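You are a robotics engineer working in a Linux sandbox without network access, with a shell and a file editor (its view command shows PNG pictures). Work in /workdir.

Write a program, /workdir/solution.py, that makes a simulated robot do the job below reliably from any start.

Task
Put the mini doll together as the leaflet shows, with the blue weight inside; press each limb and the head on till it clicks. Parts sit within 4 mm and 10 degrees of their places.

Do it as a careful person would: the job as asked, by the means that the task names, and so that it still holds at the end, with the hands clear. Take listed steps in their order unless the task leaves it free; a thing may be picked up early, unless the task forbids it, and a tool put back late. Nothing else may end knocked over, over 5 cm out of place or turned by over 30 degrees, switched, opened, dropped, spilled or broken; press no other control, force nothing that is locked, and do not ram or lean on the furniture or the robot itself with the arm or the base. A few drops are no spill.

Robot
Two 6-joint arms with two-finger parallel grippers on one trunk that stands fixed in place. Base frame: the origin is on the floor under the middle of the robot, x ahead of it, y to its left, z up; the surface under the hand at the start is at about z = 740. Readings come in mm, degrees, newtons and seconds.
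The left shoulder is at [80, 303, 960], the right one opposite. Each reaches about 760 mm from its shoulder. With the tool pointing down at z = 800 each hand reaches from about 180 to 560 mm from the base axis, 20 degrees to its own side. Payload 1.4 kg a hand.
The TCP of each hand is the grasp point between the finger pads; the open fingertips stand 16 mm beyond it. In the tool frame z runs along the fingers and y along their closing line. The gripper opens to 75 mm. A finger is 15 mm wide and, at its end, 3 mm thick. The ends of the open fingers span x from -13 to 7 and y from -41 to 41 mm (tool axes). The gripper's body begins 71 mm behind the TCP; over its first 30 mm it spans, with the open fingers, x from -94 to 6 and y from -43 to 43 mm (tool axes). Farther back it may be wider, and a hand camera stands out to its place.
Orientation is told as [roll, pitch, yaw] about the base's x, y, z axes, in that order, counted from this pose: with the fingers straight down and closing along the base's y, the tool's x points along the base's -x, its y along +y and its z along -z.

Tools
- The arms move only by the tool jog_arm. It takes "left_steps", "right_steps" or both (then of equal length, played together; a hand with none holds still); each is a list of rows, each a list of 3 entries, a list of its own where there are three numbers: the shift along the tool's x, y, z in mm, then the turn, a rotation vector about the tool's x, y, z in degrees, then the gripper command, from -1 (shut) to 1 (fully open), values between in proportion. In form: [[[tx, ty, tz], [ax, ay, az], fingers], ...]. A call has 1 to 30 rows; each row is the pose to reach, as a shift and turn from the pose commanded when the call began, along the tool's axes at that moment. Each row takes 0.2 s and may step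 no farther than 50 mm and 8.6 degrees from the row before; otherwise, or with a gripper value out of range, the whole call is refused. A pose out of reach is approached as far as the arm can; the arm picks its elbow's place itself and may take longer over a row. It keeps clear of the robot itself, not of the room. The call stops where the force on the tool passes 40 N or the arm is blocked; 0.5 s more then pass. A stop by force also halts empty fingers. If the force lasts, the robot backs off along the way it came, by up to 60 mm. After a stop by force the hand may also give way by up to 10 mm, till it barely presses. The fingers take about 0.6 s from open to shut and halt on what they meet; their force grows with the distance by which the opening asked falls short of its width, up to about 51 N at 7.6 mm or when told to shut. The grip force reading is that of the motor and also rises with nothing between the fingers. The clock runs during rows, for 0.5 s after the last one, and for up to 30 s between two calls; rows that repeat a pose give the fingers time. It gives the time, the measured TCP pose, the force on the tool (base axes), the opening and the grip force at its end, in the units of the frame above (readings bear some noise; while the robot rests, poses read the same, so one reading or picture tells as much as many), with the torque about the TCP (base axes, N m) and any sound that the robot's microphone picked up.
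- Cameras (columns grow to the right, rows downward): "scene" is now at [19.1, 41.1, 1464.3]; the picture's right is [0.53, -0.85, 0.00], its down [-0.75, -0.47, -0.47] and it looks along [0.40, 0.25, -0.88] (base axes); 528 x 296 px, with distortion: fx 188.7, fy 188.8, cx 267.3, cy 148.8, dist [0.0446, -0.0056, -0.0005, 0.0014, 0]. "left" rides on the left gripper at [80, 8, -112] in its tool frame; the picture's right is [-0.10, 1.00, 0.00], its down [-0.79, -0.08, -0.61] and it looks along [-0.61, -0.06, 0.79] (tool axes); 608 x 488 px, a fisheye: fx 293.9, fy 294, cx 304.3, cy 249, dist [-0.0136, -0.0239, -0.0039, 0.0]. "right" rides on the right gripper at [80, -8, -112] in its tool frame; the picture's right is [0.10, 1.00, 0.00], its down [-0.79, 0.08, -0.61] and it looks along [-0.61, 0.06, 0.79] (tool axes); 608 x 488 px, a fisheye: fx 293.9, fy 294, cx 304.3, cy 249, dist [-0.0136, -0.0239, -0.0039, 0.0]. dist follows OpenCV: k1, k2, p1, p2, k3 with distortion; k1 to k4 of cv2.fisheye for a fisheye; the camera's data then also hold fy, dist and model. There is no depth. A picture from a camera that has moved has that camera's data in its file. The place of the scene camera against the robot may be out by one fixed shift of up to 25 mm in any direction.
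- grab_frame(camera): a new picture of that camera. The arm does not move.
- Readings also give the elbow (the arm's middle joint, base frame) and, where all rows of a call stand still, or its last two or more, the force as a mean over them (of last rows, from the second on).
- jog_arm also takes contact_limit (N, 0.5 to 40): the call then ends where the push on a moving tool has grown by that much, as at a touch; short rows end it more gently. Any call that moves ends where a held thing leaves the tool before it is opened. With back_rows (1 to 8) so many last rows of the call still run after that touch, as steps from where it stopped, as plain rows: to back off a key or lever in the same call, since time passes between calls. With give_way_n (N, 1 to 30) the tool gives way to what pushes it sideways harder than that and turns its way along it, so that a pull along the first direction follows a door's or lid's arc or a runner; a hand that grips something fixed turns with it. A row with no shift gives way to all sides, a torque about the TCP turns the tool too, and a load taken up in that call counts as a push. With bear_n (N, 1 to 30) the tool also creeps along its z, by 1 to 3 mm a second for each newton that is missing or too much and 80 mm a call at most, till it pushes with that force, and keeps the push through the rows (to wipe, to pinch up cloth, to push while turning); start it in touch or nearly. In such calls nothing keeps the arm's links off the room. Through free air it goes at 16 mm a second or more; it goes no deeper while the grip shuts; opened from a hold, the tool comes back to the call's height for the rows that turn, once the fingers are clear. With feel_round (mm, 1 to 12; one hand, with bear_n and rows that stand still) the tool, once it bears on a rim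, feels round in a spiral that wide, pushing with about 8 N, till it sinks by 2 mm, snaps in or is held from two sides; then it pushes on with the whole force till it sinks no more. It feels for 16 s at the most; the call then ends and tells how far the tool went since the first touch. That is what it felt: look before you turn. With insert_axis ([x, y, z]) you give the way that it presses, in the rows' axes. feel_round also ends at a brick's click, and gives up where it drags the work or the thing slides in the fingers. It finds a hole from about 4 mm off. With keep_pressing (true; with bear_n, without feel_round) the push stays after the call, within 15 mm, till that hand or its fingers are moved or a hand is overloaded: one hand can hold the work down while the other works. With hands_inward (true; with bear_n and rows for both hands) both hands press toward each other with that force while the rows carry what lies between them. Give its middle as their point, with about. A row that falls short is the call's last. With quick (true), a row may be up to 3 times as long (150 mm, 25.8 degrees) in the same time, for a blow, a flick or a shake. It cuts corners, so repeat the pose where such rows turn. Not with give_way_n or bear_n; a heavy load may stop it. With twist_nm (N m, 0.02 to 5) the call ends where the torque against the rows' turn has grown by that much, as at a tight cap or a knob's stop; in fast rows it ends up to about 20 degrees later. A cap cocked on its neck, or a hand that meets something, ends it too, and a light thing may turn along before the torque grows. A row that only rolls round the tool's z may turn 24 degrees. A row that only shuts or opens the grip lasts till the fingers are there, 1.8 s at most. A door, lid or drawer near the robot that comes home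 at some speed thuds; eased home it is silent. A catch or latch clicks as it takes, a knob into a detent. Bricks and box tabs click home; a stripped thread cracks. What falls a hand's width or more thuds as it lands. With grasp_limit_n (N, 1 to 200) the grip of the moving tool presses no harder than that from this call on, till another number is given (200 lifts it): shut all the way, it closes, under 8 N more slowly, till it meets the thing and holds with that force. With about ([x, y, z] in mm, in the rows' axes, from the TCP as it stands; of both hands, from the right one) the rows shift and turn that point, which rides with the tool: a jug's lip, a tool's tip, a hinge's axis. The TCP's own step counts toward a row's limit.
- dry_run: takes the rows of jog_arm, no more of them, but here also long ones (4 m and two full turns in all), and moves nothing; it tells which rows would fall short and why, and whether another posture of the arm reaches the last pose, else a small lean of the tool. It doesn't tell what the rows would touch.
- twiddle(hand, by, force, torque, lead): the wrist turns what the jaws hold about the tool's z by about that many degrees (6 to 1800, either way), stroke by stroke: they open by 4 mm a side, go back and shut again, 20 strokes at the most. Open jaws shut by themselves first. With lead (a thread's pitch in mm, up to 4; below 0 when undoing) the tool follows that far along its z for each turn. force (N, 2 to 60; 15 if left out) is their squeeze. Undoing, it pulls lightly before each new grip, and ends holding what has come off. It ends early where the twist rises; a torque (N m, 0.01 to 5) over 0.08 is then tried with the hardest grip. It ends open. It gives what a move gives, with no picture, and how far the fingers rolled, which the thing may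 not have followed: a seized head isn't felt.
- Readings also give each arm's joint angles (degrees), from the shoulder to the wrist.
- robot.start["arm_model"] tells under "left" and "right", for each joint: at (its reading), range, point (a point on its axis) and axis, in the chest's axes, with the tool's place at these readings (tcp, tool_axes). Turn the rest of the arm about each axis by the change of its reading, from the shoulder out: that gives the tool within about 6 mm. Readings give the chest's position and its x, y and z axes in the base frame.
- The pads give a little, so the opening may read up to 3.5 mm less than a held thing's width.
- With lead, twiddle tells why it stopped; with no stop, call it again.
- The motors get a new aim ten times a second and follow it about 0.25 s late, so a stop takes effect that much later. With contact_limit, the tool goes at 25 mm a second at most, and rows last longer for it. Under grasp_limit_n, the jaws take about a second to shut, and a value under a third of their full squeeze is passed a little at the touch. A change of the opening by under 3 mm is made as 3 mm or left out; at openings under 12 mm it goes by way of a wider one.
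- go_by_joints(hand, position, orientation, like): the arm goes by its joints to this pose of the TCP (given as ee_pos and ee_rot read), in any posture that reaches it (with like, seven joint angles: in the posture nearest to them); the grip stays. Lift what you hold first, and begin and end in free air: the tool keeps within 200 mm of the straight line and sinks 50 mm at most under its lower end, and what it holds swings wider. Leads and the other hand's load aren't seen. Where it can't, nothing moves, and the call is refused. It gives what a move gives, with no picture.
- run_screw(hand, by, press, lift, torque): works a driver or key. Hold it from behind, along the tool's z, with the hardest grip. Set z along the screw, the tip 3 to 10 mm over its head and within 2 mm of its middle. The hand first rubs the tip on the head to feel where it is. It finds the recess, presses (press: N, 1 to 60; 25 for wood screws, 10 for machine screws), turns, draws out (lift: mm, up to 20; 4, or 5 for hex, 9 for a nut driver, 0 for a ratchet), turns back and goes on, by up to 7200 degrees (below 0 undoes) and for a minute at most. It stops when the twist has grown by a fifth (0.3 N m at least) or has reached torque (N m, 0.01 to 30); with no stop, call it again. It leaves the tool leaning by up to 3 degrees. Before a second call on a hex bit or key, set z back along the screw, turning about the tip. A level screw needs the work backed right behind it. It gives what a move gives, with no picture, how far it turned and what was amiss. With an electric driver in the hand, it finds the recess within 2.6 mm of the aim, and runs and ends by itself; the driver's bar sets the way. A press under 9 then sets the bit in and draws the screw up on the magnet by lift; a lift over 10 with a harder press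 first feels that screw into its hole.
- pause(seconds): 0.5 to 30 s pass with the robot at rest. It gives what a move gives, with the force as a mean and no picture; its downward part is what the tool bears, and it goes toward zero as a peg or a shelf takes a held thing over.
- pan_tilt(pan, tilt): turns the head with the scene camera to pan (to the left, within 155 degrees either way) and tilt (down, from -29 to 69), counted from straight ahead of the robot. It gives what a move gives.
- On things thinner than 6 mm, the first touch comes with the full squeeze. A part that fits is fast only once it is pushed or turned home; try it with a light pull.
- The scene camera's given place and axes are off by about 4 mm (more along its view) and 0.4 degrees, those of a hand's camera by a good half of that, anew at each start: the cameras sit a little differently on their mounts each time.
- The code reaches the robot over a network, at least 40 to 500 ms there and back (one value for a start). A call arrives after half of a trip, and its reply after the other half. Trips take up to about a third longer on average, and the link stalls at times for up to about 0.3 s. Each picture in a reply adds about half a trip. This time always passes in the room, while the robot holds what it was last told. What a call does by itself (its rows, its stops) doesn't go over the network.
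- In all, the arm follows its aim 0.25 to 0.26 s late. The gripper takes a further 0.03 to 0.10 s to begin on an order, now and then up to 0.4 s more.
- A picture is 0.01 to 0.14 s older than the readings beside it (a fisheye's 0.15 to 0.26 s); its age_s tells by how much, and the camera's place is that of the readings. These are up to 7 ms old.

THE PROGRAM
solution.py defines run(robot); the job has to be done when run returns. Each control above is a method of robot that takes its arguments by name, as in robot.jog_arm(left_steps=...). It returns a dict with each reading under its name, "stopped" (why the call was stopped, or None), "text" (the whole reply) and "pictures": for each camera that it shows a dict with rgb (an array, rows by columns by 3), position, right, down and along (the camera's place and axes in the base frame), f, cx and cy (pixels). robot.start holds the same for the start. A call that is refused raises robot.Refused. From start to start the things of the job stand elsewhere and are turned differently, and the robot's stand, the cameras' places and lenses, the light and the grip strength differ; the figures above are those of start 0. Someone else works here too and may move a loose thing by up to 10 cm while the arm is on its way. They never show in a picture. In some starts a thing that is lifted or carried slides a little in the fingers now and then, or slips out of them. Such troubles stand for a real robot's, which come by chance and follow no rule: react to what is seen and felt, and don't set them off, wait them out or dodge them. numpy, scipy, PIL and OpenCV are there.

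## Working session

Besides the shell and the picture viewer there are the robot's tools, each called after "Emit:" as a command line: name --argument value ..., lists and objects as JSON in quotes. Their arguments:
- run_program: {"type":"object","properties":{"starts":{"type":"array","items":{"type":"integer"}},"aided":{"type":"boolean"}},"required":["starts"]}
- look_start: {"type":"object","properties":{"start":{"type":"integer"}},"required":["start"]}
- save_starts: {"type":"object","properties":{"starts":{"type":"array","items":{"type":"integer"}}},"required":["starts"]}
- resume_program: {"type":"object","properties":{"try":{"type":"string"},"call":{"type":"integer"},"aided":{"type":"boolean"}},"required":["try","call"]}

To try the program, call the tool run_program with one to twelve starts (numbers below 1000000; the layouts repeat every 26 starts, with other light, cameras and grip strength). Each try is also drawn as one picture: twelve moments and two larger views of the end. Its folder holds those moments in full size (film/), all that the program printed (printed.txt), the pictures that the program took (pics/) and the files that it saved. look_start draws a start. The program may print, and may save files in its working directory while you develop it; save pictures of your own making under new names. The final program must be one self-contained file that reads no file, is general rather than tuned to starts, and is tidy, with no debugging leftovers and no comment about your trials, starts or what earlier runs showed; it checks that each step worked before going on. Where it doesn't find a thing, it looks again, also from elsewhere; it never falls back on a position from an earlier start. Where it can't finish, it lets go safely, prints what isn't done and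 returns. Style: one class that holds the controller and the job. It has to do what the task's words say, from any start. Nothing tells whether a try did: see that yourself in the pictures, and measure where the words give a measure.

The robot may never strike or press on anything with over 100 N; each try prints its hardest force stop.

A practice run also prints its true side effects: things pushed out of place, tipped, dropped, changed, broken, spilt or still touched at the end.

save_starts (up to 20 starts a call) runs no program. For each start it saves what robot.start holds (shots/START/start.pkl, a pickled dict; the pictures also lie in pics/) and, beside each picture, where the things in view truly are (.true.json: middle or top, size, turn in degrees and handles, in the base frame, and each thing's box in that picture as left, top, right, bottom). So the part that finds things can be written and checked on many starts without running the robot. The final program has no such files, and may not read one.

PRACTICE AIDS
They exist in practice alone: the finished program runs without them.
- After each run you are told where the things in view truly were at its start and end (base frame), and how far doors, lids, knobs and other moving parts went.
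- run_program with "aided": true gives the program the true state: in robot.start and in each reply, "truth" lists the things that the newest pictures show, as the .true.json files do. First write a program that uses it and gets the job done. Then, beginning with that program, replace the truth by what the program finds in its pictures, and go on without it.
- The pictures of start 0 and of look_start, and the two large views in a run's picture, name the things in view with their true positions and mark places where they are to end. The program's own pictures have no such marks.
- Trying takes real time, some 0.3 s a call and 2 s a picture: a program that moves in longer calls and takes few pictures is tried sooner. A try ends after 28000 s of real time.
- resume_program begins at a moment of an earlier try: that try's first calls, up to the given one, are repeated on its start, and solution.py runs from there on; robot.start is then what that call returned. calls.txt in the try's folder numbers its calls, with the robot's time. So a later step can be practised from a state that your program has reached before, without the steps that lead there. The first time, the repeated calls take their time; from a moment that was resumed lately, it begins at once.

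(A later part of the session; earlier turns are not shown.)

```bash
cd /workdir; cat src/n_skills.py src/o_run.py
```

```text
    # --------------------------------------------------------------- handling

    def find_in_place(self, hand, part):
        """Looks at a part that is about to be touched, which must not have gone far."""
        before = self.where(part)
        if not self.look(hand, part):
            self.slacken(hand, 4)
            if not self.look(hand, part, any_way=True):
                if part.pose is not None:
                    self.forget(part)
                raise Setback("the %s is not where it was" % part.kind)
        change = twist_of(inverse(before) @ self.where(part))
        if norm(change[:3]) > 40 or norm(change[3:]) > 25:
            raise Setback("the %s has moved" % part.kind)

    def gentle(self, part):
        """The squeeze with which a part is carried; it is harder for one that has to be set right."""
        return 3 if part is self.soother else min(5 + 2 * len(self.family(part)), 16) * (1 + part.awry)

    def grip(self, hand, part, grasp, squeeze):
        """Comes down on a part, looking on the way, and shuts the fingers on it."""
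        hand.asked = HOLDS[part.kind][0]
        top = HOVER if joint_margin(self.joints_for(hand, raised(self.where(part) @ grasp, HOVER))) > 1 else LOW_HOVER
        self.travel(hand, raised(self.where(part) @ grasp, top))
        for heights, step in (((top - 10, 40), 12), ((40, 14), 8), ((14, 0), 4)):
            self.find_in_place(hand, part)
            goal = self.where(part) @ grasp
            if self.spare(hand, goal, hand.asked, self.family(part)) < 0:
                raise Setback("no room to take the %s" % part.kind)
            self.check(hand, self.slide(hand, *raised(goal, np.array(heights)), step=step))
        self.look(hand, part)
        self.settle(hand, self.where(part) @ grasp)
        self.check(hand, self.set_grip(hand, 0, squeeze))
        if hand.opening < 3:
            raise Setback("the fingers missed the %s" % part.kind)
        self.put_in_fingers(hand, part)

    def inspect(self, hand, part):
        """Finds how a part sits in the fingers, in which it may have slid; tells whether it shows."""
        for mm, degrees in ((1, 3), (4, 12), (7, 30)):
            self.loosen(part, mm, degrees)
            if self.look(hand, part):
                return True
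            self.check(hand, True)
        return False

    def pick(self, hand, part, grasp):
        self.park(self.other(hand))
        if part.parent is hand:
            return
        part.awry = not lies_as_usual(part.kind, self.where(part))
        self.grip(hand, part, grasp, self.gentle(part))
        self.hand_over(part, hand)
        self.inspect(hand, part)
        self.check(hand, self.slide(hand, raised(self.where(hand), 30), step=8))

    def release(self, hand, part):
        """Opens the fingers round a part, which settles as they do, and looks at it."""
        self.set_grip(hand, HOLDS[part.kind][0])
        self.slacken(hand, 1)
        self.loosen(self.root(part), 1, 2)
        self.look(hand, part)

    def withdraw(self, hand, back=0):
        """Backs off by so much and rises clear."""
        clear, hand.way_out = self.where(hand) @ shift(0, 0, -back), None
        self.slide(hand, clear, raised(clear, HOVER - back), step=8)

    def put_down(self, hand, part, station):
        """Sets the held part down till it bears on the table."""
        def goal(height):
            return raised(station @ inverse(part.pose), height)

        self.travel(hand, goal(30))
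        for height, step in ((16, 8), (7, 5)):
            self.inspect(hand, part)
            if self.spare(hand, goal(0), hand.opening, self.family(part)) < 0:
                raise Setback("no room to set the %s down" % part.kind)
            self.check(hand, self.slide(hand, goal(height), step=step))
        self.settle(hand, goal(6))
        self.check(hand, self.slide(hand, goal(-6), step=3, learn=False))
        self.play([(hand, np.array([hand.q + hand.bias] * 3))])
        self.hand_over(part, None)
        self.loosen(part, 1.5, 4)
        self.put_on_table(part)
        self.release(hand, part)
        self.withdraw(hand)
        if lies_as_usual(part.kind, station) and not part.awry:
            self.loosen(part, 1, 2)
            self.find_in_place(hand, part)
        elif part.pose is not None:
            self.forget(part)

    def drag(self, hand, part, lane):
        """Lays the shut fingertips over a part and draws it along, from the first of two poses to the second."""
        lane = inverse(self.where(part)) @ lane
        self.park(self.other(hand))
        hand.asked = 0
        for height in (LOW_HOVER, 15):
            self.travel(hand, raised(self.where(part) @ lane[0], height))
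            self.find_in_place(hand, part)
        self.slide(hand, *raised(self.where(part) @ lane, -28), step=3, learn=False)
        self.forget(part)
        self.withdraw(hand)
        self.set_grip(hand, OPEN)

    # ------------------------------------------------------------- assembling

    def aimed(self, plan, gap, aside=0):
        """Tool pose at which the held part is so far out of its seat."""
        return self.where(self.torso) @ shift(plan.job.out * gap + aside) @ plan.seat @ inverse(plan.part.pose)

    def offset(self, plan):
        """How far the part is out of its seat and how far aside, in the torso's frame, and by how much it is turned."""
        pose = inverse(self.where(self.torso)) @ self.where(plan.part)
        away, turned = pose[:3, 3] - plan.seat[:3, 3], norm(twist_of(inverse(plan.seat) @ pose)[3:])
        return away @ plan.job.out, away - plan.job.out * (away @ plan.job.out), turned

    def check_grasp(self, plan, allowance):
        """The part has to sit in the fingers so that the hand can bring it home."""
        hand, part, job = plan.hand, plan.part, plan.job
        lane = np.array([self.aimed(plan, gap) for gap in (RELEASE * (part is self.weight), job.entry + RUN_UP)])
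        if min(self.spare(hand, lane, hand.opening, [part]), tilt_of(lane[0]) - job.tilts[0] + 6) + allowance < 0:
            part.firm = False
            raise Setback("the %s has slid in the fingers" % part.kind)

    def watch(self, plan, touched=0.0):
        """The cameras look at the part and the doll, which may have given way where they were touched."""
        for doubt in (touched, touched + 1.5, touched + 4):
            self.loosen(plan.part, 0.1 + doubt, 0.3 + 2.5 * doubt)
            self.loosen(self.torso, 0.1 + doubt, 0.3 + 2 * doubt)
            seen = {}
            for hand in plan.watchers:
                self.slacken(hand, 0.15 + min(touched, 0.5))
                self.look(hand, self.torso, plan.part)
                seen[hand] = {part for part in self.parts if part.fit and part.fit.good}
            self.check(plan.hand, True)
            together = doubt > touched or plan.holder or plan.part is self.soother
            if (set.union(*seen.values()) if together else seen[plan.watchers[0]]) >= {self.torso, plan.part}:
                return
        raise Setback("lost sight of the %s or of the doll" % plan.part.kind)

    def observe(self, plan):
        """The other hand lends its camera, from the side."""
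        helper, job = self.other(plan.hand), plan.job
        lane = [self.where(plan.hand), self.aimed(plan, job.entry), raised(self.aimed(plan, 0), HOVER)]
        lane = self.body(plan.hand, np.array(lane), plan.hand.opening)
        points = apply(self.where(self.torso), plan.seat[:3, 3] + np.outer(job.entry + np.array([0, -20, 50]), job.out))
        sight = points[0] - (self.aimed(plan, job.entry) @ plan.hand.mount)[:3, 3]
        tool = self.viewpoint(helper, points, 160, 70 if job.out[2] else 55, lane.reshape(-1, 4), sight)[1]
        if tool is not None:
            self.travel(helper, tool)
            plan.watchers.insert(0, helper)

    def hold(self, plan):
        """The other hand takes the torso and holds it down; for the soother, it puts a finger behind the head."""
        helper, site, job = self.other(plan.hand), self.where(self.torso), plan.job
        cost, blocked = self.assess(helper, site @ job.holds, OPEN, self.family(self.torso), [plan.part])
        apart = arm_gaps(self.body(helper, site @ job.holds, OPEN),
                         self.body(plan.hand, self.aimed(plan, 0), plan.hand.opening))
        cost += 10 * self.bother(blocked) + 2 * np.clip(1 - apart / 30, 0, 2) ** 2 + 3 * (apart < 10)
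        cost += (25 if job.kind in LIMBS else 1) * job.holds[:, 1, 1] ** 2
        if cost.min() > 10:
            raise Setback("no room to hold the doll")
        pose, plan.holder, plan.watchers = shift(job.out) @ job.holds[cost.argmin()], helper, [helper, plan.hand]
        if job.kind in LIMBS:
            self.grip(helper, self.torso, pose, FIRM)
            self.put_on_table(self.torso)
        else:
            helper.asked = OPEN
            self.travel(helper, raised(site @ pose, 50))
            self.watch(plan, 2)
            self.check(helper, self.slide(helper, *raised(self.where(self.torso) @ pose, np.array([50, 0])), step=4))
        self.watch(plan, 0.7)

    def engage(self, plan):
        """Strokes towards the seat, each aimed by how the last one missed, till the part has entered."""
        hand, entry, aim, touched = plan.hand, plan.job.entry, np.zeros(3), 0
        for attempt in range(16):
            self.check_grasp(plan, 3)
            self.check(hand, self.slide(hand, self.aimed(plan, entry + 12, aim), step=4))
            self.check(hand, self.slide(hand, self.aimed(plan, entry + 3, aim), step=1.5, learn=False))
            self.watch(plan, touched)
            gap, aside, _ = self.offset(plan)
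            touched = 0.5 * (norm(aside) < plan.job.play + min(0.15 * attempt, 0.9) and not self.clicked)
            if touched:
                self.check(hand, self.slide(hand, self.aimed(plan, entry - 6, aim), step=1.2, learn=False))
            if touched and not self.clicked:
                self.watch(plan, touched)
                gap, aside, _ = self.offset(plan)
            if self.clicked or (gap < entry - 2.5 and (plan.part is not self.soother or norm(aside) < 2.3)):
                return
            aim -= aside * max(1 / (attempt + 1.5), 0.3)
        raise Setback("the %s won't enter" % plan.part.kind)

    def pulse(self, plan, force, lean):
        """One push on the part, with the holder pushing back. Leaning keeps the hands' bodies apart."""
        site = self.where(self.torso)
        push, point = -force * site[:3, :3] @ plan.job.out, apply(site, plan.seat[:3, 3])
        leads = [(plan.hand, self.strain(plan.hand, push, point))]
        if plan.holder:
            leads.append((plan.holder, self.strain(plan.holder, -0.7 * push, point)
                          + self.strain(plan.holder, -0.4 * force * UP * (plan.job.kind in LIMBS), site[:3, 3])))
        shares, plans = np.r_[np.linspace(0, 1, 8), 1, 1, np.linspace(1, 0, 7)], []
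        for hand, lead in leads:
            tools = forward(hand.name, backward(hand.name, hand.command) + lead * shares[:, None])
            plans.append((hand, backward(hand.name, tools @ turn(1, -lean * shares))))
        return self.play(plans)

    def press(self, plan):
        """Pushes harder and harder till the part clicks, and enters it anew where it has come askew."""
        lean, (force, most) = 0, (3, 12) if plan.part is self.soother else (8, 28)
        for _ in range(12):
            gap, aside, turned = self.offset(plan)
            if not self.clicked and (gap > plan.job.entry - 2 or norm(aside) > 2 or turned > 4):
                self.check(plan.hand, self.slide(plan.hand, self.aimed(plan, gap, aside), step=1.5, learn=False))
                self.engage(plan)
            done = self.clicked or self.pulse(plan, force, lean)
            if self.clicked:
                return
            force, lean = (min(force + 3, most), lean) if done else (force, min(lean + 6, 18))
            self.watch(plan, 0.7)
        raise Setback("the %s doesn't click" % plan.part.kind)

    def seated(self, plan):
        """Whether the picture just taken, or one from elsewhere, shows the part at its place."""
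        for slope in (None, 50, 25, 65, 40):
            if slope:
                self.loosen(self.torso, 1, 2)
                self.visit(apply(self.where(plan.part), plan.part.model.middle)[None], 170, slope, self.torso, plan.part)
            if self.torso.pose is None:
                return False
            if plan.part.fit and plan.part.fit.good:
                gap, aside, turned = self.offset(plan)
                if np.hypot(gap, norm(aside)) < 4 and turned < 10:
                    return True
        return False

    def assemble(self, plan):
        """Takes the part, brings it to its seat, makes it fast and lets go."""
        hand, part, job = plan.hand, plan.part, plan.job
        plan.holder, plan.watchers, part.firm = None, [hand], True
        self.pick(hand, part, plan.grasp)
        self.travel(hand, raised(self.aimed(plan, job.entry + RUN_UP), 50 - 35 * job.out[2]))
        shows = self.inspect(hand, part)
        self.find_in_place(hand, self.torso)
        self.check_grasp(plan, 0 if shows else -np.inf)
        self.check(hand, self.slide(hand, raised(self.aimed(plan, job.entry + RUN_UP), 12 - 12 * job.out[2]), step=8))
        if part is self.soother:
            self.hold(plan)
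        else:
            self.observe(plan)
            self.watch(plan, 2)
        hand.way_out, self.clicked = self.where(self.torso)[:3, :3] @ job.out * (job.entry + 20), False
        self.engage(plan)
        if part is self.weight:
            self.slide(hand, self.aimed(plan, RELEASE), step=4, learn=False)
        elif not self.clicked:
            self.check(hand, self.set_grip(hand, 0, 10 if part is self.soother else FIRM))
            self.watch(plan, 0.5)
            if job.kind in LIMBS:
                self.hold(plan)
            self.press(plan)
        self.leave(plan)

    def undo(self, plan):
        """The part is not at its place after all, so its job is to be done again."""
        self.forget(plan.part)
        self.done.remove(plan)
        self.jobs = sorted(self.jobs + [plan.job], key=lambda job: job.rank)

    def leave(self, plan):
        """Lets go of the part and of the doll, and checks that the part stays at its place."""
        hand, part, light = plan.hand, plan.part, plan.part is self.soother
        self.assume(part, self.torso, plan.seat, 1, 3)
        self.jobs.remove(plan.job)
        self.done.append(plan)
        self.shaken = True
        if light:
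            self.withdraw(plan.holder)
            self.park(plan.holder)
        self.release(hand, part)
        seen = part.fit.good
        self.withdraw(hand, 25 * light)
        self.look(hand, self.torso, part)
        if plan.holder and not light:
            self.park(hand)
            self.release(plan.holder, self.torso)
            self.withdraw(plan.holder)
        if not (seen or self.seated(plan)):
            self.undo(plan)
            raise Setback("the %s is not at its place" % part.kind)

    # ---------------------------------------------------------- the whole job

    def recover(self):
        """After a setback: draws a part back from its seat, lets go of whatever is not carried, and rises."""
        self.rest()
        for hand in sorted(self.hands, key=lambda h: not self.held(h)):
            hand.failures.append(self.where(hand))
            if self.held(hand) and hand.opening < 3:
                self.forget(self.held(hand))
            if hand.asked == 0 and not self.held(hand):
                self.play([(hand, np.linspace(backward(hand.name, hand.command), hand.q, 5))])
                self.set_grip(hand, hand.wide)
            if hand.way_out is not None:
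                self.slide(hand, shift(hand.way_out) @ self.where(hand), step=4)
            if self.held(hand):
                self.set_grip(hand, 0, self.gentle(self.held(hand)))
            if self.where(hand)[2, 3] < TABLE + 2 * HOVER:
                self.withdraw(hand)
            if hand.adrift:
                self.anchor(hand, np.clip(hand.q, JOINT_LOW + 2, JOINT_HIGH - 2))
            hand.way_out = None
        if self.torso.pose is not None and not self.torso.parent:
            self.loosen(self.torso, 2, 4)

    def review(self):
        """Looks whether all that shows on the doll is still at its place; what isn't is to be done again."""
        for plan in self.done[::-1]:
            hidden = plan.part is self.weight and self.head.parent is self.torso
            if not (hidden or self.seated(plan)):
                self.undo(plan)
        self.shaken = False

    def step(self):
        """Does the next thing that is to be done."""
        if not self.shots:
            self.survey()
        elif self.missing():
            if not self.search(*self.missing()):
                self.setbacks += 4
                raise Setback("not found: " + ", ".join(part.kind for part in self.missing()))
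        elif self.unsure():
            self.confirm(self.unsure()[0])
        elif self.shaken and self.where(self.torso)[2, 2] > 0.95 and not self.carried():
            self.review()
        else:
            plan = self.prepare()
            if plan:
                self.assemble(plan)
                self.setbacks, self.shaken = 0, not self.jobs
                for part in self.parts:
                    part.moves = 0
                for hand in self.hands:
                    hand.failures = []

    def let_go(self, part):
        """Lowers a held part where it is, as far as there is room, and opens the fingers."""
        hand = part.parent
        tools = raised(self.where(hand), -np.arange(0, 300, 3))
        free = np.cumprod(self.clearance(hand, self.joints_for(hand, tools)) > -1).sum()
        self.slide(hand, tools[max(free - 1, 0)], step=4, learn=False)
        self.set_grip(hand, hand.wide)
        self.forget(part)
        self.withdraw(hand)

    def finish(self):
        """Sets down what is still held and takes both hands clear."""
        for attempt in range(5):
            try:
                if self.carried():
                    (self.restage if attempt < 3 else self.let_go)(self.carried())
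                if not self.carried():
                    for hand in sorted(self.hands, key=lambda h: -self.where(h)[2, 3]):
                        self.park(hand)
                    return
            except (Setback, self.robot.Refused):
                self.recover()

    def run(self):
        for _ in range(120):
            if self.setbacks > 14 or not (self.jobs or self.shaken):
                break
            try:
                self.step()
            except (Setback, self.robot.Refused) as setback:
                print("Setback:", setback)
                self.setbacks += 1
                self.recover()
        self.finish()
        print("Not fitted: " + ", ".join(job.kind for job in self.jobs) if self.jobs else "The doll is put together.")


def run(robot):
    DollMaker(robot).run()
```

```bash
cd /workdir; cat src/k_core.py
```

```text
# ------------------------------------------------------------------- the job

KINDS = ("torso", "head", "weight", "leg", "leg", "left arm", "right arm", "soother")
STATES = 36 + 6 * len(KINDS)
SLACK = np.array([1.3] * 3 + [0.35] * 3)       # what joint offsets leave unexplained of a hand's pose
PLAY = np.array([0.3] * 3 + [0.9] * 3)         # of the joints, as their load changes
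HOVER, LOW_HOVER = 85, 50   # heights from which a hand comes down on its work; the second at the end of its reach
RELEASE = 11                # the weight is let go so far above its seat
FIRM = 200                  # no limit to the grip
MOVE_COST = {"leg": 2.5, "head": 2.0, "torso": 1.5}     # against 1 for moving any other part
SURVEY = [(210, 510, 10, 55), (340, 300, 8, 0), (340, 90, 14, -25), (450, 60, 28, -20), (460, 300, 20, 0)]
SCATTER = np.array([0.08, 0.15, 0.25, 0.25, 0.12, 0.1])    # of a joint's rest after a small move
JOINT_SETS = [np.flatnonzero(k >> np.arange(6) & 1) for k in range(1, 64)]


class Setback(Exception):
    """A step did not go as planned and has to be planned anew."""


class DollMaker:
    """Keeps one Kalman estimate of the arms' errors and the parts' poses, and works by it."""

    def __init__(self, robot):
        self.robot = robot
        self.models = build_models()
        self.covariance = np.zeros((STATES, STATES))
        self.parts = [Record(kind=kind, model=self.models[kind], slot=slice(36 + 6 * i, 42 + 6 * i), pose=None,
                             parent=None, fit=None, last_seen=None, told_from=np.inf, firm=True, awry=False,
                             moves=0, index=i) for i, kind in enumerate(KINDS)]
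        self.torso, self.head, self.weight = self.parts[:3]
        self.soother = self.parts[-1]
        self.hands = [Record(name=name, slot=slice(18 * i, 18 * i + 18), q=None, offsets=np.zeros(6),
                             slack=np.eye(4), asked=OPEN, bias=np.zeros(6), band=DEAD_BAND.copy(),
                             table=None, adrift=True, parked=False, wide=OPEN, way_out=None, failures=[], index=i)
                      for i, name in enumerate(SIDE)]
        self.jobs, self.done, self.shots, self.site, self.depth, self.clicked = list_jobs(self.models), [], [], None, 0, False
        self.random, self.setbacks, self.shaken = np.random.default_rng(0), 0, False
        self.room = map_room([], np.zeros((0, 4)))
        self.note(robot.start)
        for hand in self.hands:
            hand.command = forward(hand.name, hand.q)
            hand.mount = inverse(hand.command) @ camera_pose(robot.start["pictures"][hand.name])
            self.covariance[hand.slot, hand.slot] = np.diag(
                np.r_[0.9, 0.5, 0.5, 4, 2.8, 2.8, SLACK, [1.6] * 3, [0.25] * 3] ** 2)

    def other(self, hand):
        return self.hands[1 - hand.index]

    def held(self, hand):
        return next((part for part in self.parts if part.parent is hand), None)

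    # -------------------------------------------------------------- estimate

    def note(self, reply):
        """Takes in the readings of a reply; the farther an arm went, the less is known of its slack."""
        for hand in self.hands:
            if hand.name + "_ee_pos" not in reply:
                continue
            roll, pitch, yaw = reply[hand.name + "_ee_rot"]
            q = backward(hand.name, shift(reply[hand.name + "_ee_pos"])
                         @ turn(2, yaw) @ turn(1, pitch) @ turn(0, roll) @ DOWN)
            if hand.q is not None:
                kept = np.exp(-norm(q - hand.q) / 120)
                k = np.arange(6, 12) + hand.slot.start
                hand.slack = pose_of(kept * twist_of(hand.slack))
                self.covariance[k] *= kept
                self.covariance[:, k] *= kept
                self.covariance[k, k] += (1 - kept ** 2) * SLACK ** 2
            hand.q = q
            hand.opening = reply[hand.name + "_grip_width"]
            hand.force = np.array(reply[hand.name + "_contact_force"])
        self.clicked |= "snap" in reply.get("text", "") or "click" in reply.get("text", "")
        return reply

    def locate(self, thing, camera=False):
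        """Pose of a hand, its camera or a part, and how it moves with the estimate."""
        if thing is None:
            return np.eye(4), np.zeros((6, STATES))
        if thing in self.parts:
            pose, moves = self.where(thing), self.locate(thing.parent)[1]
            moves[:, thing.slot] += adjoint(pose)
            return pose, moves
        tool, moves = self.where(thing), np.zeros((6, STATES))
        pose = tool @ thing.mount if camera else tool
        moves[:, thing.slot] = np.hstack([self.axes(thing), adjoint(tool), adjoint(pose) * camera])
        moves[:3, thing.slot.start + 3] += LEVER
        return pose, moves

    def true_joints(self, hand, q):
        """The angles that the joints truly have at these readings."""
        return q + hand.offsets + joint_drift(hand.name, q + hand.offsets, LEVER * hand.offsets[3])

    def axes(self, hand):
        """Twist about the base's origin of a degree of each reading, as columns."""
        joints = self.true_joints(hand, hand.q + 0.1 * np.eye(7, 6, -1))
        return joint_twists(hand.name, joints[0]) @ (joints[1:] - joints[0]).T / 0.1

    def tool_at(self, hand, q):
        return forward(hand.name, self.true_joints(hand, q)) @ hand.slack

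    def joints_for(self, hand, tool):
        """The readings at which the tool truly has this pose; out of reach, the elbow's is 0."""
        shape, tool = tool.shape[:-2], tool.reshape(-1, 4, 4) @ inverse(hand.slack)
        q = backward(hand.name, shift(-LEVER * hand.offsets[3]) @ tool) - hand.offsets
        near = np.flatnonzero(joint_margin(q) > -20)
        wanted = backward(hand.name, tool[near])
        for share in (1, 0.7, 0.8, 0.8):
            miss = wanted - self.true_joints(hand, q[near])
            q[near] += share * miss
        q[near[(norm(miss) > 1.5) | (wanted[:, 2] < 22)], 2] = 0
        return q.reshape(shape + (6,))

    def where(self, thing):
        if thing is None:
            return np.eye(4)
        if thing in self.hands:
            return self.tool_at(thing, thing.q)
        if thing.pose is None:
            raise Setback("the %s is lost" % thing.kind)
        return self.where(thing.parent) @ thing.pose

    def update(self, moves, information, gradient):
        """Kalman step for a measure that depends on the estimate by moves; gives the measure's change."""
        cross = self.covariance @ moves.T
        gain = cross @ np.linalg.inv(np.eye(len(moves)) + information @ moves @ cross)
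        step = -gain @ gradient
        self.covariance -= gain @ information @ cross.T
        self.covariance = (self.covariance + self.covariance.T) / 2
        for hand in self.hands:
            offsets, slack, mount = step[hand.slot].reshape(3, 6)
            hand.offsets = hand.offsets + offsets
            hand.slack, hand.mount = hand.slack @ pose_of(slack), hand.mount @ pose_of(mount)
        for part in self.known():
            part.pose = part.pose @ pose_of(step[part.slot])
        return moves @ step

    def root(self, part):
        """The part on which this one sits, if any, that sits on no other."""
        return self.root(part.parent) if part.parent in self.parts else part

    def family(self, part):
        """The part and all that sits on it."""
        return [part] + [rider for p in self.parts if p.parent is part for rider in self.family(p)]

    def within(self, part, base):
        return np.eye(4) if part is base else self.within(part.parent, base) @ part.pose

    def known(self):
        return [part for part in self.parts if self.root(part).pose is not None]

    def whole_model(self, part):
        """The part's model with the looks and the bulk of all that sits on it."""
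        members = [(p.model, self.within(p, part)) for p in self.family(part) if p is part or p is not self.weight]
        whole = Record(**vars(part.model))
        whole.cloud = np.vstack([apply(pose, m.cloud) for m, pose in members])
        whole.cloud_normal = np.vstack([m.cloud_normal @ pose[:3, :3].T for m, pose in members])
        whole.cloud_colour = np.concatenate([m.cloud_colour for m, _ in members])
        whole.hull = np.vstack([apply(pose, m.hull) for m, pose in members])
        whole.balls = np.vstack([moved_balls(pose, m.balls) for m, pose in members])
        return whole

    def forget(self, part):
        part.last_seen, part.parent, part.pose = self.where(part), None, None

    def loosen(self, part, mm, degrees):
        """The part may have moved by about so much (numbers, or triples in its own axes).

        Between the fingers it moves mostly along the pads and round their closing line.
        """
        lever, spread = adjoint(shift(part.model.middle)), np.r_[np.broadcast_to(mm, 3), np.broadcast_to(degrees, 3)]
        if part.parent in self.hands:
            lever, spread = adjoint(inverse(part.pose) @ shift(HOLDS[part.kind][1])), spread * (1, 0.5, 1, 0.5, 1, 0.5)
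        self.covariance[part.slot, part.slot] += lever @ np.diag(spread ** 2.0) @ lever.T

    def assume(self, part, parent, pose, mm, degrees):
        """Starts the estimate of a part anew."""
        part.parent, part.pose = parent, pose
        self.covariance[part.slot] = self.covariance[:, part.slot] = 0
        self.loosen(part, mm, degrees)

    def hand_over(self, part, parent):
        """From now on the part rides with this hand or part, or with none."""
        (pose, moves), (base, base_moves) = self.locate(part), self.locate(parent)
        change = np.eye(STATES)
        change[part.slot] = adjoint(inverse(pose)) @ (moves - base_moves)
        self.covariance = change @ self.covariance @ change.T
        part.parent, part.pose = parent, inverse(base) @ pose

    def put_on_table(self, part):
        """Tells the estimate that the part rests on the table: in its usual way, or else on its lowest point."""
        for _ in range(2):
            pose, moves = self.locate(part)
            foot = pose @ inverse(REST[part.kind])
            spread = np.array([0.4, *[3.0 if part.kind in LIMBS else 0.4] * 2])
            if not lies_as_usual(part.kind, pose):
                hull = apply(pose, self.whole_model(part).hull)
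                foot, spread = shift(hull[hull[:, 2].argmin()]), np.array([1, np.inf, np.inf])
            misfit = np.array([foot[2, 3] - TABLE, -foot[1, 2] / RAD, foot[0, 2] / RAD])
            information = np.diag(1 / spread ** 2)
            self.update((adjoint(shift(-foot[:3, 3])) @ moves)[2:5], information, information @ misfit)

    def put_in_fingers(self, hand, part):
        """Tells the estimate that the shut fingers have drawn the part into their middle and along their pads."""
        _, pinch, _, lines = HOLDS[part.kind]
        (tool, tool_moves), (pose, moves) = self.locate(hand), self.locate(part)
        point, direction, _ = min(lines, key=lambda line: norm(apply(pose, line[0]) - apply(tool, pinch)))
        point, direction, across = apply(pose, point), pose[:3, :3] @ direction, tool[:3, 1]
        point += direction * (direction @ (apply(tool, pinch) - point))
        self.loosen(part, 1 + 3 * np.abs(across @ pose[:3, :3]), 4)
        slope = np.array([[*across, 0, 0, 0], [0, 0, 0, *np.cross(direction, across)]])
        misfit = np.array([across @ (point - tool[:3, 3]), across @ direction / RAD])
        information = np.diag(1 / (np.array([0.5, 1]) + np.array([0.02, 0.06]) * hand.opening) ** 2)
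        self.update(slope @ adjoint(shift(-point)) @ (moves - tool_moves), information, information @ misfit)

    # --------------------------------------------------------------- looking

    def snapshot(self, hand):
        picture = self.note(self.robot.grab_frame(camera=hand.name))["pictures"][hand.name]
        colour = table_colour(picture["rgb"])
        if colour is not None:
            hand.table = colour if hand.table is None else 0.6 * hand.table + 0.4 * colour
        view = make_view(picture, hand.table if hand.table is not None else np.array([100, 120, 100.0]))
        view.hand, view.strays = hand, []
        return view

    def camera(self, hand):
        return self.where(hand) @ hand.mount

    def surroundings(self, view, part):
        """The other parts and the hands in the frame of this view's camera, and what rides with the part."""
        to_camera = inverse(self.camera(view.hand))
        family = self.family(part)
        return Record(parts=[(p.model, to_camera @ self.where(p)) for p in self.known() if p not in family],
                      riders=[(p.model, self.within(p, part)) for p in family[1:]],
                      hulls=[planes @ inverse(to_camera @ self.where(hand)) for hand in self.hands
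                             for planes in hand_hulls(hand.opening)])

    def expectation(self, view, part):
        """Pose of the part in the camera frame; how its twist about its middle moves with the estimate, and spreads."""
        (camera, camera_moves), (pose, moves) = self.locate(view.hand, camera=True), self.locate(part)
        pose = inverse(camera) @ pose
        middle = apply(pose, part.model.middle)
        moves = adjoint(inverse(camera @ shift(middle))) @ (moves - camera_moves)
        spread = moves @ self.covariance @ moves.T + np.diag([0.3] * 3 + [0.5] * 3) ** 2
        turning = np.trace(spread[3:, 3:]) * (0.6 * part.model.radius * RAD) ** 2
        return Record(pose=pose, middle=middle, moves=moves, spread=spread,
                      wobble=np.sqrt(np.trace(spread[:3, :3]) + turning))

    def match(self, view, part, expected, needed):
        """Best fit of the part around where it is expected; several starts where that is unsure."""
        reach = np.clip(1.5 * expected.wobble * FOCAL / norm(expected.middle), 5, 30)
        reaches = [r for r in (30, 20, 13, 8, 5, 3, 2, 2) if r <= reach]
        around = self.surroundings(view, part)
        random = np.random.default_rng(0)
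        best = None
        for k in range(int(reach / 5 + needed * (2 + min(expected.wobble, 25)))):
            start = about(expected.middle, random.multivariate_normal(np.zeros(6), expected.spread) * (k > 0))
            fit = fit_part(view, part.model, expected.pose, expected.spread, around, start @ expected.pose,
                           reaches[-6:] if k % 2 else reaches)
            fit.merit = fit.match * min(1, fit.shown / 40) - 0.004 * fit.oddness
            if best is None or fit.merit > best.merit:
                best = fit
            if best.match > 0.85 - 0.01 * k and best.shown > 50 and best.oddness < 20:
                break
        best.good = (best.match > max(0.55 - best.matched / 2000, 0.42) and best.oddness < 45
                     and best.matched > min(25, part.model.radius))
        return best

    def absorb(self, view, part, fit):
        """Updates the estimate with a fit, allowing for what is wrong in models and lenses."""
        expected = self.expectation(view, part)
        middle = apply(fit.pose, part.model.middle)
        doubt = np.diag([0.1] * 3 + [0.3] * 3) ** 2
        doubt[:3, :3] += 0.004 ** 2 * np.outer(middle, middle)
        damping = np.linalg.inv(np.eye(6) + fit.information @ doubt)
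        information, away = damping @ fit.information, twist_about(middle, expected.pose @ inverse(fit.pose))
        away += self.update(expected.moves, information, damping @ fit.gradient + information @ away)
        part.pose = inverse(self.where(part.parent)) @ self.camera(view.hand) @ about(middle, away) @ fit.pose

    def bare(self, view, part, expected):
        """Whether the picture shows the table where the part should be."""
        points = apply(expected.pose, part.model.cloud[:200])
        uv = project(view, points)
        shows = in_picture(view, uv) & (cast_on_hulls(self.surroundings(view, part).hulls, unit(points)) > norm(points))
        return expected.wobble < 8 and (shows * sample(view.ground, uv)).mean() > 0.6

    def track(self, view, wanted, wobble):
        """Refines the known parts in the picture, nearest first; forgets a loose one that has left its place."""
        eye = self.camera(view.hand)[:3, 3]
        for part in sorted(self.known(), key=lambda p: norm(self.where(p)[:3, 3] - eye) / p.model.radius):
            if part not in self.known():
                continue
            expected, needed = self.expectation(view, part), part in wanted
            shows = norm(expected.middle) < 520 and in_picture(view, project(view, expected.middle), 10)
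            if part.fit is None and (needed or shows) and (part.parent or expected.wobble < wobble):
                part.fit = self.match(view, part, expected, needed)
                if part.fit.good:
                    self.absorb(view, part, part.fit)
                elif part.parent is None and self.bare(view, part, expected):
                    self.forget(part)

    def recognise(self, view, patch, colour, sought, any_way):
        """Kind and fit of the part that a patch shows best; less likely one that is known to lie elsewhere."""
        camera, best = self.camera(view.hand), Record(merit=0.0)
        parts = [p for p in self.parts if p.parent is None and p.model.colour == colour
                 and (p in sought or not (p.fit and p.fit.good))]
        for part in {p.kind: p for p in sorted(parts, key=lambda p: (p in sought, p.last_seen is not None))}.values():
            fallen = part in sought and (part.last_seen is not None or (
                any_way if part.pose is None else not lies_as_usual(part.kind, part.pose)))
            around, model = self.surroundings(view, part), self.whole_model(part)
            around.parts = []
            ways = ways_to_lie(part.kind, model, fallen)
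            fit = identify(view, camera, model, ways, patch, around, 7 if fallen else 4 if part.index < 2 else 1)
            fit.kind, fit.good = part.kind, True
            fit.merit -= 0.08 * (part not in sought and any(p.last_seen is not None for p in sought))
            best = fit if fit.merit > best.merit else best
        best.spot = camera[:3, :3] @ rays_of(view, patch.centre)
        best.spot = camera[:3, 3] + best.spot * (TABLE + 12 - camera[2, 3]) / min(best.spot[2], -0.1)
        return best

    def discover(self, view, any_way):
        """Tells what the patches are that no well-known part explains."""
        sought = []
        for part in self.parts:
            if part.parent is None and part.pose is None:
                sought.append(part)
            elif part.parent is None:
                expected = self.expectation(view, part)
                doubtful = part.last_seen is not None or (not part.fit.good if part.fit else expected.wobble >= 12)
                if part in (self.torso, self.head) and part.fit and part.told_from > 250:
                    doubtful |= norm(expected.middle) < 1.1 * part.told_from
                if doubtful and in_picture(view, project(view, expected.middle), 10):
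                    sought.append(part)
        if not sought:
            return
        taken = np.zeros(view.ground.shape, np.uint8)
        for part in self.known():
            if self.root(part) not in sought:
                points = apply(self.expectation(view, part).pose, part.model.cloud[:1200])
                for uv, depth in zip(project(view, points).astype(int).tolist(), norm(points)):
                    cv2.circle(taken, uv, int(1.5 + 500 / depth), 1, -1)
        fits = [self.recognise(view, patch, colour, sought, any_way) for colour in {p.model.colour for p in sought}
                for patch in patches(view, colour, taken > 0)]
        view.strays = [fit.spot for fit in fits if fit.merit <= 0.76]
        for fit in sorted([fit for fit in fits if fit.merit > 0.76], key=lambda f: (f.kind == "leg", -f.merit)):
            choices = [(self.misfit(view, part, fit), part.index) for part in sought if part.kind == fit.kind]
            if choices and min(choices)[0] < np.inf:
                part = self.parts[min(choices)[1]]
                sought.remove(part)
                self.accept(view, part, fit, anew=min(choices)[0] >= 30)

    def is_piece_of_doll(self, part, pose):
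        """Whether what was taken for a loose part at this pose lies where the doll is."""
        if part is self.torso or part.model.colour != SKIN or self.torso.pose is None:
            return False
        doll = moved_balls(self.where(self.torso), self.whole_model(self.torso).balls)
        return np.median(ball_gaps(doll, moved_balls(pose, part.model.balls) * (1, 1, 1, 0))) < 4

    def misfit(self, view, part, fit):
        """How ill a newly seen thing fits the part: under 30 it is the part at its place."""
        last = part.last_seen if part.pose is None else self.where(part)
        if part.kind in ROUND and last is not None:
            fit.pose = fit.pose @ turn(2, azimuth((inverse(self.camera(view.hand) @ fit.pose) @ last)[:3, 0]))
        pose = self.camera(view.hand) @ fit.pose
        if self.is_piece_of_doll(part, pose) or distance_to_arms(pose[:3, 3]) > REACH + 60:
            return np.inf
        if part.pose is None:
            return 1000.0
        expected = self.expectation(view, part)
        away = twist_about(expected.middle, fit.pose @ inverse(expected.pose))
        spread = expected.spread + np.diag([2.0] * 3 + [5.0] * 3) ** 2
        spread[:3, :3] += 0.04 ** 2 * np.outer(expected.middle, expected.middle)
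        odd = away @ np.linalg.solve(spread, away)
        if odd < 30:
            return odd
        if norm(away[:3]) > 140 or (part.fit and part.fit.good and part.fit.match > fit.match - 0.02):
            return np.inf
        return 30 + norm(away[:3]) * (1 + 30 * (part.kind == "leg"))

    def accept(self, view, part, fit, anew):
        """Takes a recognised thing into the estimate."""
        if anew:
            self.assume(part, None, self.camera(view.hand) @ fit.pose, 60, 5 if part.kind in ROUND else 25)
        if anew or not (part.fit and part.fit.good):
            self.absorb(view, part, fit)
        if anew:
            self.put_on_table(part)
        if anew and part is self.torso:
            self.shaken = True
            for other in self.known():
                if other.parent is None and self.is_piece_of_doll(other, other.pose):
                    other.pose = None
        distance = norm(apply(fit.pose, part.model.middle))
        part.fit, part.told_from = fit, distance if anew else min(distance, part.told_from)

    def look(self, hand, *wanted, any_way=False):
        """Takes a picture and takes in every part in it; tells whether the wanted parts were seen."""
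        view = hand.view = self.snapshot(hand)
        for part in self.parts:
            part.fit = None
        self.track(view, wanted, 12)
        self.discover(view, any_way)
        self.track(view, wanted, np.inf)
        return all(part.fit and part.fit.good for part in wanted)

    # ---------------------------------------------------------------- moving

    def play(self, plans, **options):
        """Commands rows of joint angles, given as (hand, rows); False where the robot stopped by itself."""
        count = max(len(rows) for _, rows in plans)
        paths = [np.clip(np.vstack([backward(hand.name, hand.command), rows] + [rows[-1:]] * (count - len(rows))),
                         JOINT_LOW + 0.5, JOINT_HIGH - 0.5) for hand, rows in plans]
        while True:
            poses = [forward(hand.name, path) for (hand, _), path in zip(plans, paths)]
            steps = np.array([[twist_of(m) for m in inverse(p[:-1]) @ p[1:]] for p in poses])
            long = np.flatnonzero(((norm(steps[..., :3]) > 46) | (norm(steps[..., 3:]) > 8)).any(0))
            if not len(long):
                break
            paths = [np.insert(path, long + 1, (path[long] + path[long + 1]) / 2, 0) for path in paths]
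        for first in range(1, len(paths[0]), 30):
            steps = {}
            for (hand, _), path in zip(plans, poses):
                twists = [twist_of(m) for m in inverse(hand.command) @ path[first:first + 30]]
                steps[hand.name + "_steps"] = [[t[:3].tolist(), t[3:].tolist(), float(2 * hand.asked / OPEN - 1)]
                                               for t in twists]
                hand.command = path[first:first + 30][-1]
            reply = self.note(self.robot.jog_arm(**steps, **options))
            if reply["stopped"] or "out of reach" in reply["text"]:
                for hand, _ in plans:
                    hand.command, hand.adrift = forward(hand.name, hand.q), True
                return False
        return True

    def rest(self):
        """Waits till arms and fingers have stopped creeping."""
        for _ in range(8):
            before = np.array([[*hand.q, hand.opening / 5] for hand in self.hands])
            self.note(self.robot.pause(seconds=0.5))
            if np.abs(before - [[*hand.q, hand.opening / 5] for hand in self.hands]).max() < 0.1:
                return

    def follow(self, hand, path, learn=True, extra=0.0):
        """Moves along a path of readings, leading each joint by its friction; in free air, learns the lag."""
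        moving = np.diff(np.vstack([hand.q, path]), axis=0)
        way = np.where(np.abs(moving) > 0.01, np.sign(moving), 0)
        band = hand.band + [0, 0.5 * abs(np.sin(path[-1, 1] * RAD)), 0, 0, 0, 0]
        rows = path + hand.bias + way * (band + extra)
        done = self.play([(hand, np.vstack([rows, rows[-1:], rows[-1:]]))])
        if done and learn and (np.abs(path[-1] - hand.q) > DEAD_BAND).any():
            self.rest()
        if done and learn and hand.adrift:
            hand.command = forward(hand.name, backward(hand.name, hand.command) + 0.7 * (hand.q - path[-1]))
        elif done and learn:
            short = np.clip(path[-1] - hand.q, -0.5, 0.5) * np.abs(way[-1])
            hand.bias = np.clip(hand.bias + 0.15 * short, -0.6, 0.6)
            hand.band = np.clip(hand.band + 0.08 * way[-1] * short, 0.1, 1.0)
        return done

    def slide(self, hand, *goals, step=12.0, learn=True):
        """Moves the tool in straight lines through these poses, as far as the joints allow."""
        poses = [self.where(hand)]
        for goal in goals:
            way = twist_of(inverse(poses[-1]) @ goal)
            poses += list(between(poses[-1], goal, int(max(norm(way[:3]), 3 * norm(way[3:])) / step) + 1))
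        path = self.joints_for(hand, np.array(poses[1:]))
        count = np.cumprod(joint_margin(path) > min(joint_margin(hand.q), 0) - 2).sum()
        return count > 0 and self.follow(hand, path[:count], learn) and count == len(path)

    def settle(self, hand, goal):
        """Nudges the tool to the goal with the joints that do it best; the longer it takes, the more may be left."""
        weights = np.diag([1, 1, 1, 0.35, 0.35, 0.35])
        extra, last = np.zeros(6), np.zeros(6)
        for attempt in range(14):
            tool = self.where(hand)
            miss = weights @ twist_about(tool[:3, 3], goal @ inverse(tool))
            if norm(miss) < 1 + 0.2 * attempt:
                return
            moves = weights @ adjoint(shift(-tool[:3, 3])) @ self.axes(hand)
            scatter = (norm(moves.T) * SCATTER) ** 2
            best = np.inf
            for used in JOINT_SETS:
                trial = np.zeros(6)
                trial[used] = np.linalg.lstsq(moves[:, used], miss, rcond=1e-3)[0]
                cost = norm(miss - moves @ trial) ** 2 + 0.25 * scatter[used].sum()
                if cost < best:
                    best, step = cost, trial
            before, extra = hand.q, extra * (step * last > 0)
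            self.check(hand, self.follow(hand, before + step * np.array([[0.3], [0.7], [1]]), False, extra - 0.1))
            last = step
            extra = np.clip(extra + np.sign(step) * (before + step - hand.q), -0.2, 0.6)

    def anchor(self, hand, q):
        """Goes to these readings by joints, which also makes the commanded pose known exactly."""
        tool = forward(hand.name, q)
        r = tool @ DOWN
        angles = np.array([np.arctan2(r[2, 1], r[2, 2]), -np.arcsin(r[2, 0]), np.arctan2(r[1, 0], r[0, 0])]) / RAD
        try:
            self.note(self.robot.go_by_joints(hand=hand.name, position=tool[:3, 3].tolist(),
                                              orientation=angles.tolist(), like=np.insert(q, 2, 0).tolist()))
        except self.robot.Refused:
            return
        hand.command, hand.bias, hand.adrift = tool, np.zeros(6), False

    def set_grip(self, hand, opening, squeeze=FIRM):
        hand.asked, hand.wide = opening, opening or hand.asked or hand.wide
        done = self.play([(hand, np.array([backward(hand.name, hand.command)] * 4))], grasp_limit_n=squeeze)
        if squeeze < FIRM:
            self.rest()
        return done

    def strain(self, hand, force, point):
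        """By how much the command has to lead the joints for the soft arm to put this force on a point."""
        moves = adjoint(shift(-point)) @ self.axes(hand)
        return moves[:3].T @ force / RAD / 1000 / STIFFNESS

    def slacken(self, hand, share):
        """A change of load shifts the play in the joints, which the readings don't show."""
        k = slice(hand.slot.start + 6, hand.slot.start + 12)
        play = adjoint(inverse(self.where(hand))) @ self.axes(hand) * PLAY
        self.covariance[k, k] += share ** 2 * (play @ play.T + np.diag(0.5 * SLACK) ** 2)
```

```bash
cd /workdir; cat src/l_room.py
```

```text
    # ------------------------------------------------------- keeping clear

    def refresh_map(self):
        """Draws the room anew from the survey's pictures, with what is known of the arms by now."""
        shots = [(self.tool_at(hand, q) @ hand.mount, view) for hand, q, view, _ in self.shots]
        balls = [moved_balls(pose, part.model.balls) for part, pose in self.shots[-1][3]]
        self.room = map_room(shots, np.vstack(balls + [np.zeros((0, 4))]))

    def body(self, hand, tools, opening):
        """Balls of the hand and its arm at these tool poses."""
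        return np.concatenate([moved_balls(tools, hand_balls(opening)),
                               arm_balls(hand.name, backward(hand.name, tools))], -2)

    def gaps(self, balls, absent=()):
        """For sets of balls, a hand's first: what is left beyond safe margins to the room, and the gap to each part."""
        centres, radii = balls[..., :3], balls[..., 3]
        index = np.arange(balls.shape[-2])
        table = centres[..., 2] - radii - TABLE - np.select([index < FINGERS, index < HAND], [1, 4], -np.inf)
        tall = np.maximum(on_map(self.room.tall, centres), centres[..., 2] - TALL) - radii - 10
        room = np.minimum(np.minimum(table, tall).min(-1), stand_gap(balls) - 6)
        parts = np.full(room.shape + (len(self.parts),), np.inf)
        for part in self.known():
            if part not in absent:
                parts[..., part.index] = ball_gaps(balls, moved_balls(self.where(part), part.model.balls), True).min(-1)
        return room, parts

    def assess(self, hand, tools, opening, close=(), absent=(), margin=3):
        """Cost of having the hand at these poses, infinite where it can't be there, and which parts are in its way.

        The hand is meant to come near the close parts; the absent ones will be gone by then. Poses like those
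        at which it has had a setback cost more.
        """
        shape, tools = tools.shape[:-2], tools.reshape(-1, 4, 4)
        cost, blocked = np.full(len(tools), np.inf), np.zeros((len(tools), len(self.parts)), bool)
        spare = joint_margin(self.joints_for(hand, tools))
        usable = np.flatnonzero(spare > margin - np.clip(self.setbacks - 2, 0, 3))
        low = np.zeros(len(tools), bool)
        low[usable] = joint_margin(self.joints_for(hand, raised(tools[usable], HOVER))) < 2
        spare[low] = np.minimum(spare[low], joint_margin(self.joints_for(hand, raised(tools[low], LOW_HOVER))))
        usable = usable[spare[usable] > 0]
        near = np.isin(np.arange(len(self.parts)), [part.index for part in close])
        for k in np.array_split(usable, len(usable) // 500 + 1):
            balls = self.body(hand, tools[k], opening)
            room, parts = self.gaps(balls, absent)
            blocked[k] = (parts < 7) & ~near
            tight = np.clip(1 - parts / np.where(near, 6, 22), 0, 1) * ~blocked[k]
            cost[k] = 0.5 * np.clip(1 - spare[k] / 22, 0, 1) ** 2 + 0.4 * (tight ** 2).sum(1)
            cost[k] += 5 * np.clip((20 - stand_gap(balls)) / 14, 0, 1) + 1.5 * low[k]
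            cost[k[(room < 0) | (parts[:, near] < 1).any(1)]] = np.inf
        for failure in hand.failures:
            cost += 0.6 * ((norm(tools[:, :2, 3] - failure[:2, 3]) < 45) & (tools[:, :3, 2] @ failure[:3, 2] > 0.9))
        return cost.reshape(shape), blocked.reshape(shape + (len(self.parts),))

    def spare(self, hand, tools, opening, absent):
        """What the hand has to spare at these poses, in room and in its joints; below 0 it can't go there."""
        room, parts = self.gaps(self.body(hand, tools, opening), absent)
        return min(room.min() + 3, parts.min() + 1, joint_margin(self.joints_for(hand, tools)).min())

    def clearance(self, hand, path):
        """Least gap at each step of a path of readings, for the arm and what it holds."""
        tools, load, other = self.tool_at(hand, path), self.held(hand), self.other(hand)
        balls, floor = self.body(hand, tools, hand.opening if load else hand.asked), np.full(len(path), np.inf)
        if load:
            model = self.whole_model(load)
            balls = np.concatenate([balls, moved_balls(tools @ load.pose, model.balls)], 1)
            floor = apply(tools @ load.pose, model.hull)[..., 2].min(1) - TABLE
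        room, parts = self.gaps(balls, self.family(load) if load else ())
        arms = arm_gaps(balls, self.body(other, self.where(other), other.opening)) - 10
        return np.min([room, floor, arms, parts.min(1)], 0)

    def route(self, hand, goal):
        """A path of readings to the goal: up, across by joints, perhaps with the arm drawn in, and down.

        A part is carried slowly.
        """
        start, best, pace = self.where(hand), (-np.inf, None), 1 if self.held(hand) else 3
        ends = self.clearance(hand, self.joints_for(hand, np.array([start, goal])))
        shoulder = np.array([60, 300 * SIDE[hand.name], 1030])
        swings = azimuth(apply(np.array([start, goal]), -WRIST_TO_TCP) - shoulder)
        drawn_in = tool_pose(shoulder + apply(turn(2, swings), (250, 0, 0)), 8, swings)
        for via in ([], self.joints_for(hand, drawn_in), self.joints_for(hand, self.home(hand)[None])):
            for level in max(start[2, 3], goal[2, 3]) + np.array([-300, -60, 0, 15, 30, 60, 100, 150, 210]):
                rises = []
                for pose in (start, goal):
                    rise = self.joints_for(hand, raised(pose, np.arange(0, max(level - pose[2, 3], 0) + 15, 15)))
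                    rises.append(rise[:max(1, np.cumprod(joint_margin(rise) > 1).sum())])
                corners = [rises[0][-1], *via, rises[1][-1]]
                across = np.vstack([np.linspace(a, b, int(np.abs(b - a).max() / 2) + 2)
                                    for a, b in zip(corners, corners[1:])])
                path = np.vstack([rises[0], across, rises[1][::-1]])
                gone, left = (norm(self.tool_at(hand, path)[:, :3, 3] - pose[:3, 3]) for pose in (start, goal))
                needed = np.minimum(22, np.minimum(ends[0] - 4 + 0.2 * gone, ends[1] - 4 + 0.2 * left))
                gaps = self.clearance(hand, path)
                spare = (gaps - needed).min() - 100 * (gaps.min() < min(ends.min(), 4) - 4)
                path = np.vstack([rises[0][2::2], across[::pace], across[-1:], rises[1][::2][::-1]])
                if spare > 0:
                    return path
                best = max(best, (spare, path), key=lambda choice: choice[0])
        if best[0] < -100:
            raise Setback("no free way for the %s hand" % hand.name)
        return best[1]

    def travel(self, hand, goal):
        hand.parked = False
        self.check(hand, self.follow(hand, self.route(hand, goal)))
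        if hand.adrift:
            self.anchor(hand, self.joints_for(hand, goal))

    def check(self, hand, done):
        """After a move: has the hand kept what it held, and did it get there?"""
        load = self.held(hand)
        if load and hand.opening < 3:
            self.forget(load)
            raise Setback("the %s slipped out" % load.kind)
        if not done:
            raise Setback("the %s hand was stopped" % hand.name)

    def home(self, hand):
        side = SIDE[hand.name]
        return tool_pose((300, 390 * side, 1030), 8, 20 * side)

    def park(self, hand):
        if not hand.parked:
            self.travel(hand, self.home(hand))
            hand.parked = True

    def viewpoint(self, hand, points, distance, slope, avoid=None, opposite=None):
        """Cost and pose of the best free view of some points, from so far off and so many degrees from above.

        It keeps away from the balls to avoid, and looks across the line of sight that is given as opposite.
        """
        leans, headings, point = np.arange(-24, 65, 8), np.arange(0, 360, 10), points[0]
        offs = np.array([(80 - d * np.sin(a * RAD), y * d, d * np.cos(a * RAD) - 112)
                         for d in distance * np.array([1, 1.3, 1.8]) for a in (2, 16) for y in (-0.4, 0, 0.4)])
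        tools = (tool_pose(point, leans[:, None], headings).reshape(-1, 1, 4, 4) @ shift(-offs)).reshape(-1, 4, 4)
        uv = project(hand.view, apply(inverse(tools @ hand.mount), points))
        tools = tools[(in_picture(hand.view, uv, 35) & (uv[..., 1] < 225)).all(1)]
        spare = joint_margin(self.joints_for(hand, tools))
        tools = tools[spare > 5]
        sight = point - (tools @ hand.mount)[:, :3, 3]
        cost = ((np.arccos(-unit(sight)[:, 2]) / RAD - slope) / 30) ** 2 + 1.5 * (norm(sight) / distance - 1)
        cost += 0.3 * np.abs(apply(inverse(tools), point)[:, 1]) / distance + np.clip(1 - spare[spare > 5] / 20, 0, 1)
        if opposite is not None:
            cost += 2 * (unit(sight[:, :2]) @ unit(opposite[:2])) ** 2
        for k in np.array_split(np.argsort(cost), len(cost) // 200 + 1):
            balls = self.body(hand, tools[k], OPEN)
            room, parts = self.gaps(balls)
            free = (room > 8) & (parts.min(1) > 22) & (stand_gap(balls) > 22)
            if avoid is not None:
                rays = point - sight[k, None] * np.linspace(0.15, 0.9, 14)[:, None]
                free &= arm_gaps(balls, avoid, True) > 40 + 8 * min(self.setbacks, 5)
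                rays = np.dstack([rays, np.zeros(rays.shape[:2])])
                free &= ball_gaps(rays, avoid).min(1) > 12
                free &= ball_gaps(rays, moved_balls(self.where(self.torso), self.whole_model(self.torso).balls)).min(1) > 4
            if free.any():
                return cost[k][free][0], tools[k][free][0]
        return np.inf, None

    # ---------------------------------------------------------------- finding

    def missing(self):
        return [part for part in self.parts if part.parent is None and part.pose is None]

    def unsure(self):
        return [part for part in self.parts if part.parent is None and part.last_seen is not None]

    def survey(self):
        """Looks over the table from high up with both hands, and maps it."""
        for hand in self.hands:
            self.anchor(hand, hand.q)
            self.check(hand, self.slide(hand, raised(self.where(hand), max(1000 - self.where(hand)[2, 3], 1)), step=30))
        for hand in sorted(self.hands, key=lambda h: SIDE[h.name] * self.where(h)[1, 3]):
            self.park(hand)
        for hand in self.hands:
            side = SIDE[hand.name]
            for x, y, tilt, heading in SURVEY:
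                self.travel(hand, tool_pose((x, y * side, 1030), tilt, heading * side))
                self.look(hand)
                kept = {name: vars(hand.view)[name] for name in ("focal", "centre", "lens", "ground", "green", "dark")}
                self.shots.append((hand, hand.q, Record(**kept), []))
            self.park(hand)
        self.shots[-1][3].extend((part, self.where(part)) for part in self.known())
        self.refresh_map()

    def visit(self, points, distance, slope, *wanted, any_way=False, opposite=None):
        """Looks at some points with the free hand that has the better view; gives the picture, if there is one."""
        views = [self.viewpoint(hand, points, distance, slope, opposite=opposite) + (hand,)
                 for hand in self.hands if not self.held(hand)]
        _, tool, hand = min(views, key=lambda view: view[0] + 0.3 * view[2].parked)
        if tool is None:
            return None
        self.park(self.other(hand))
        self.travel(hand, tool)
        self.look(hand, *wanted, any_way=any_way)
        return hand.view

    def overlook(self, spot, distance, slope, any_way, opposite=None):
        """Takes in a spot of the table with its surroundings; gives the places of things that were not recognised."""
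        around = spot + distance * 0.22 * np.array([(0, 0, 0), (1, 0, 0), (0, 1, 0), (-1, 0, 0), (0, -1, 0)])
        view = self.visit(around, distance, slope, any_way=any_way, opposite=opposite)
        return [stray for stray in (view.strays if view else []) if on_map(self.room.flat * 1.0, stray[None]) > 0.5]

    def confirm(self, part):
        """Looks closely, from two sides, at how a part lies that had been lost."""
        sight = self.random.normal(size=3)
        for slope in (20, 40):
            if part.pose is not None:
                middle = apply(self.where(part), self.whole_model(part).hull.mean(0))
                self.overlook(middle, 130 + 1.5 * part.model.radius, slope, True, sight)
                sight = np.cross(sight, UP)
        if part.pose is not None:
            part.last_seen = None

    def search(self, *wanted):
        """Looks down on one spot of the table after another, and closely at what it can't tell, till these parts are found."""
        spots = MAP[4::16, 4::16][self.room.flat[4::16, 4::16]]
        spots = spots[distance_to_arms(spots) < REACH]
        hints = [np.r_[apply(part.last_seen, part.model.middle)[:2], TABLE] for part in wanted
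                 if part.last_seen is not None]
        centre = np.mean(hints or [self.where(p)[:3, 3] for p in self.known()] or [(450, 0, TABLE)], 0)
        views = [(spot, 290, 15, False) for spot in hints + sorted(spots, key=lambda s: norm(s - centre))[:18]]
        examined = []
        while views and any(part.pose is None for part in wanted):
            for stray in self.overlook(*views.pop(0), self.random.normal(size=3)):
                if len(examined) < 6 and all(norm(stray - spot) > 50 for spot in examined):
                    examined.append(stray)
                    views[:0] = [(stray, 200, slope, True) for slope in (10, 30, 20)]
        return all(part.pose is not None for part in wanted)
```

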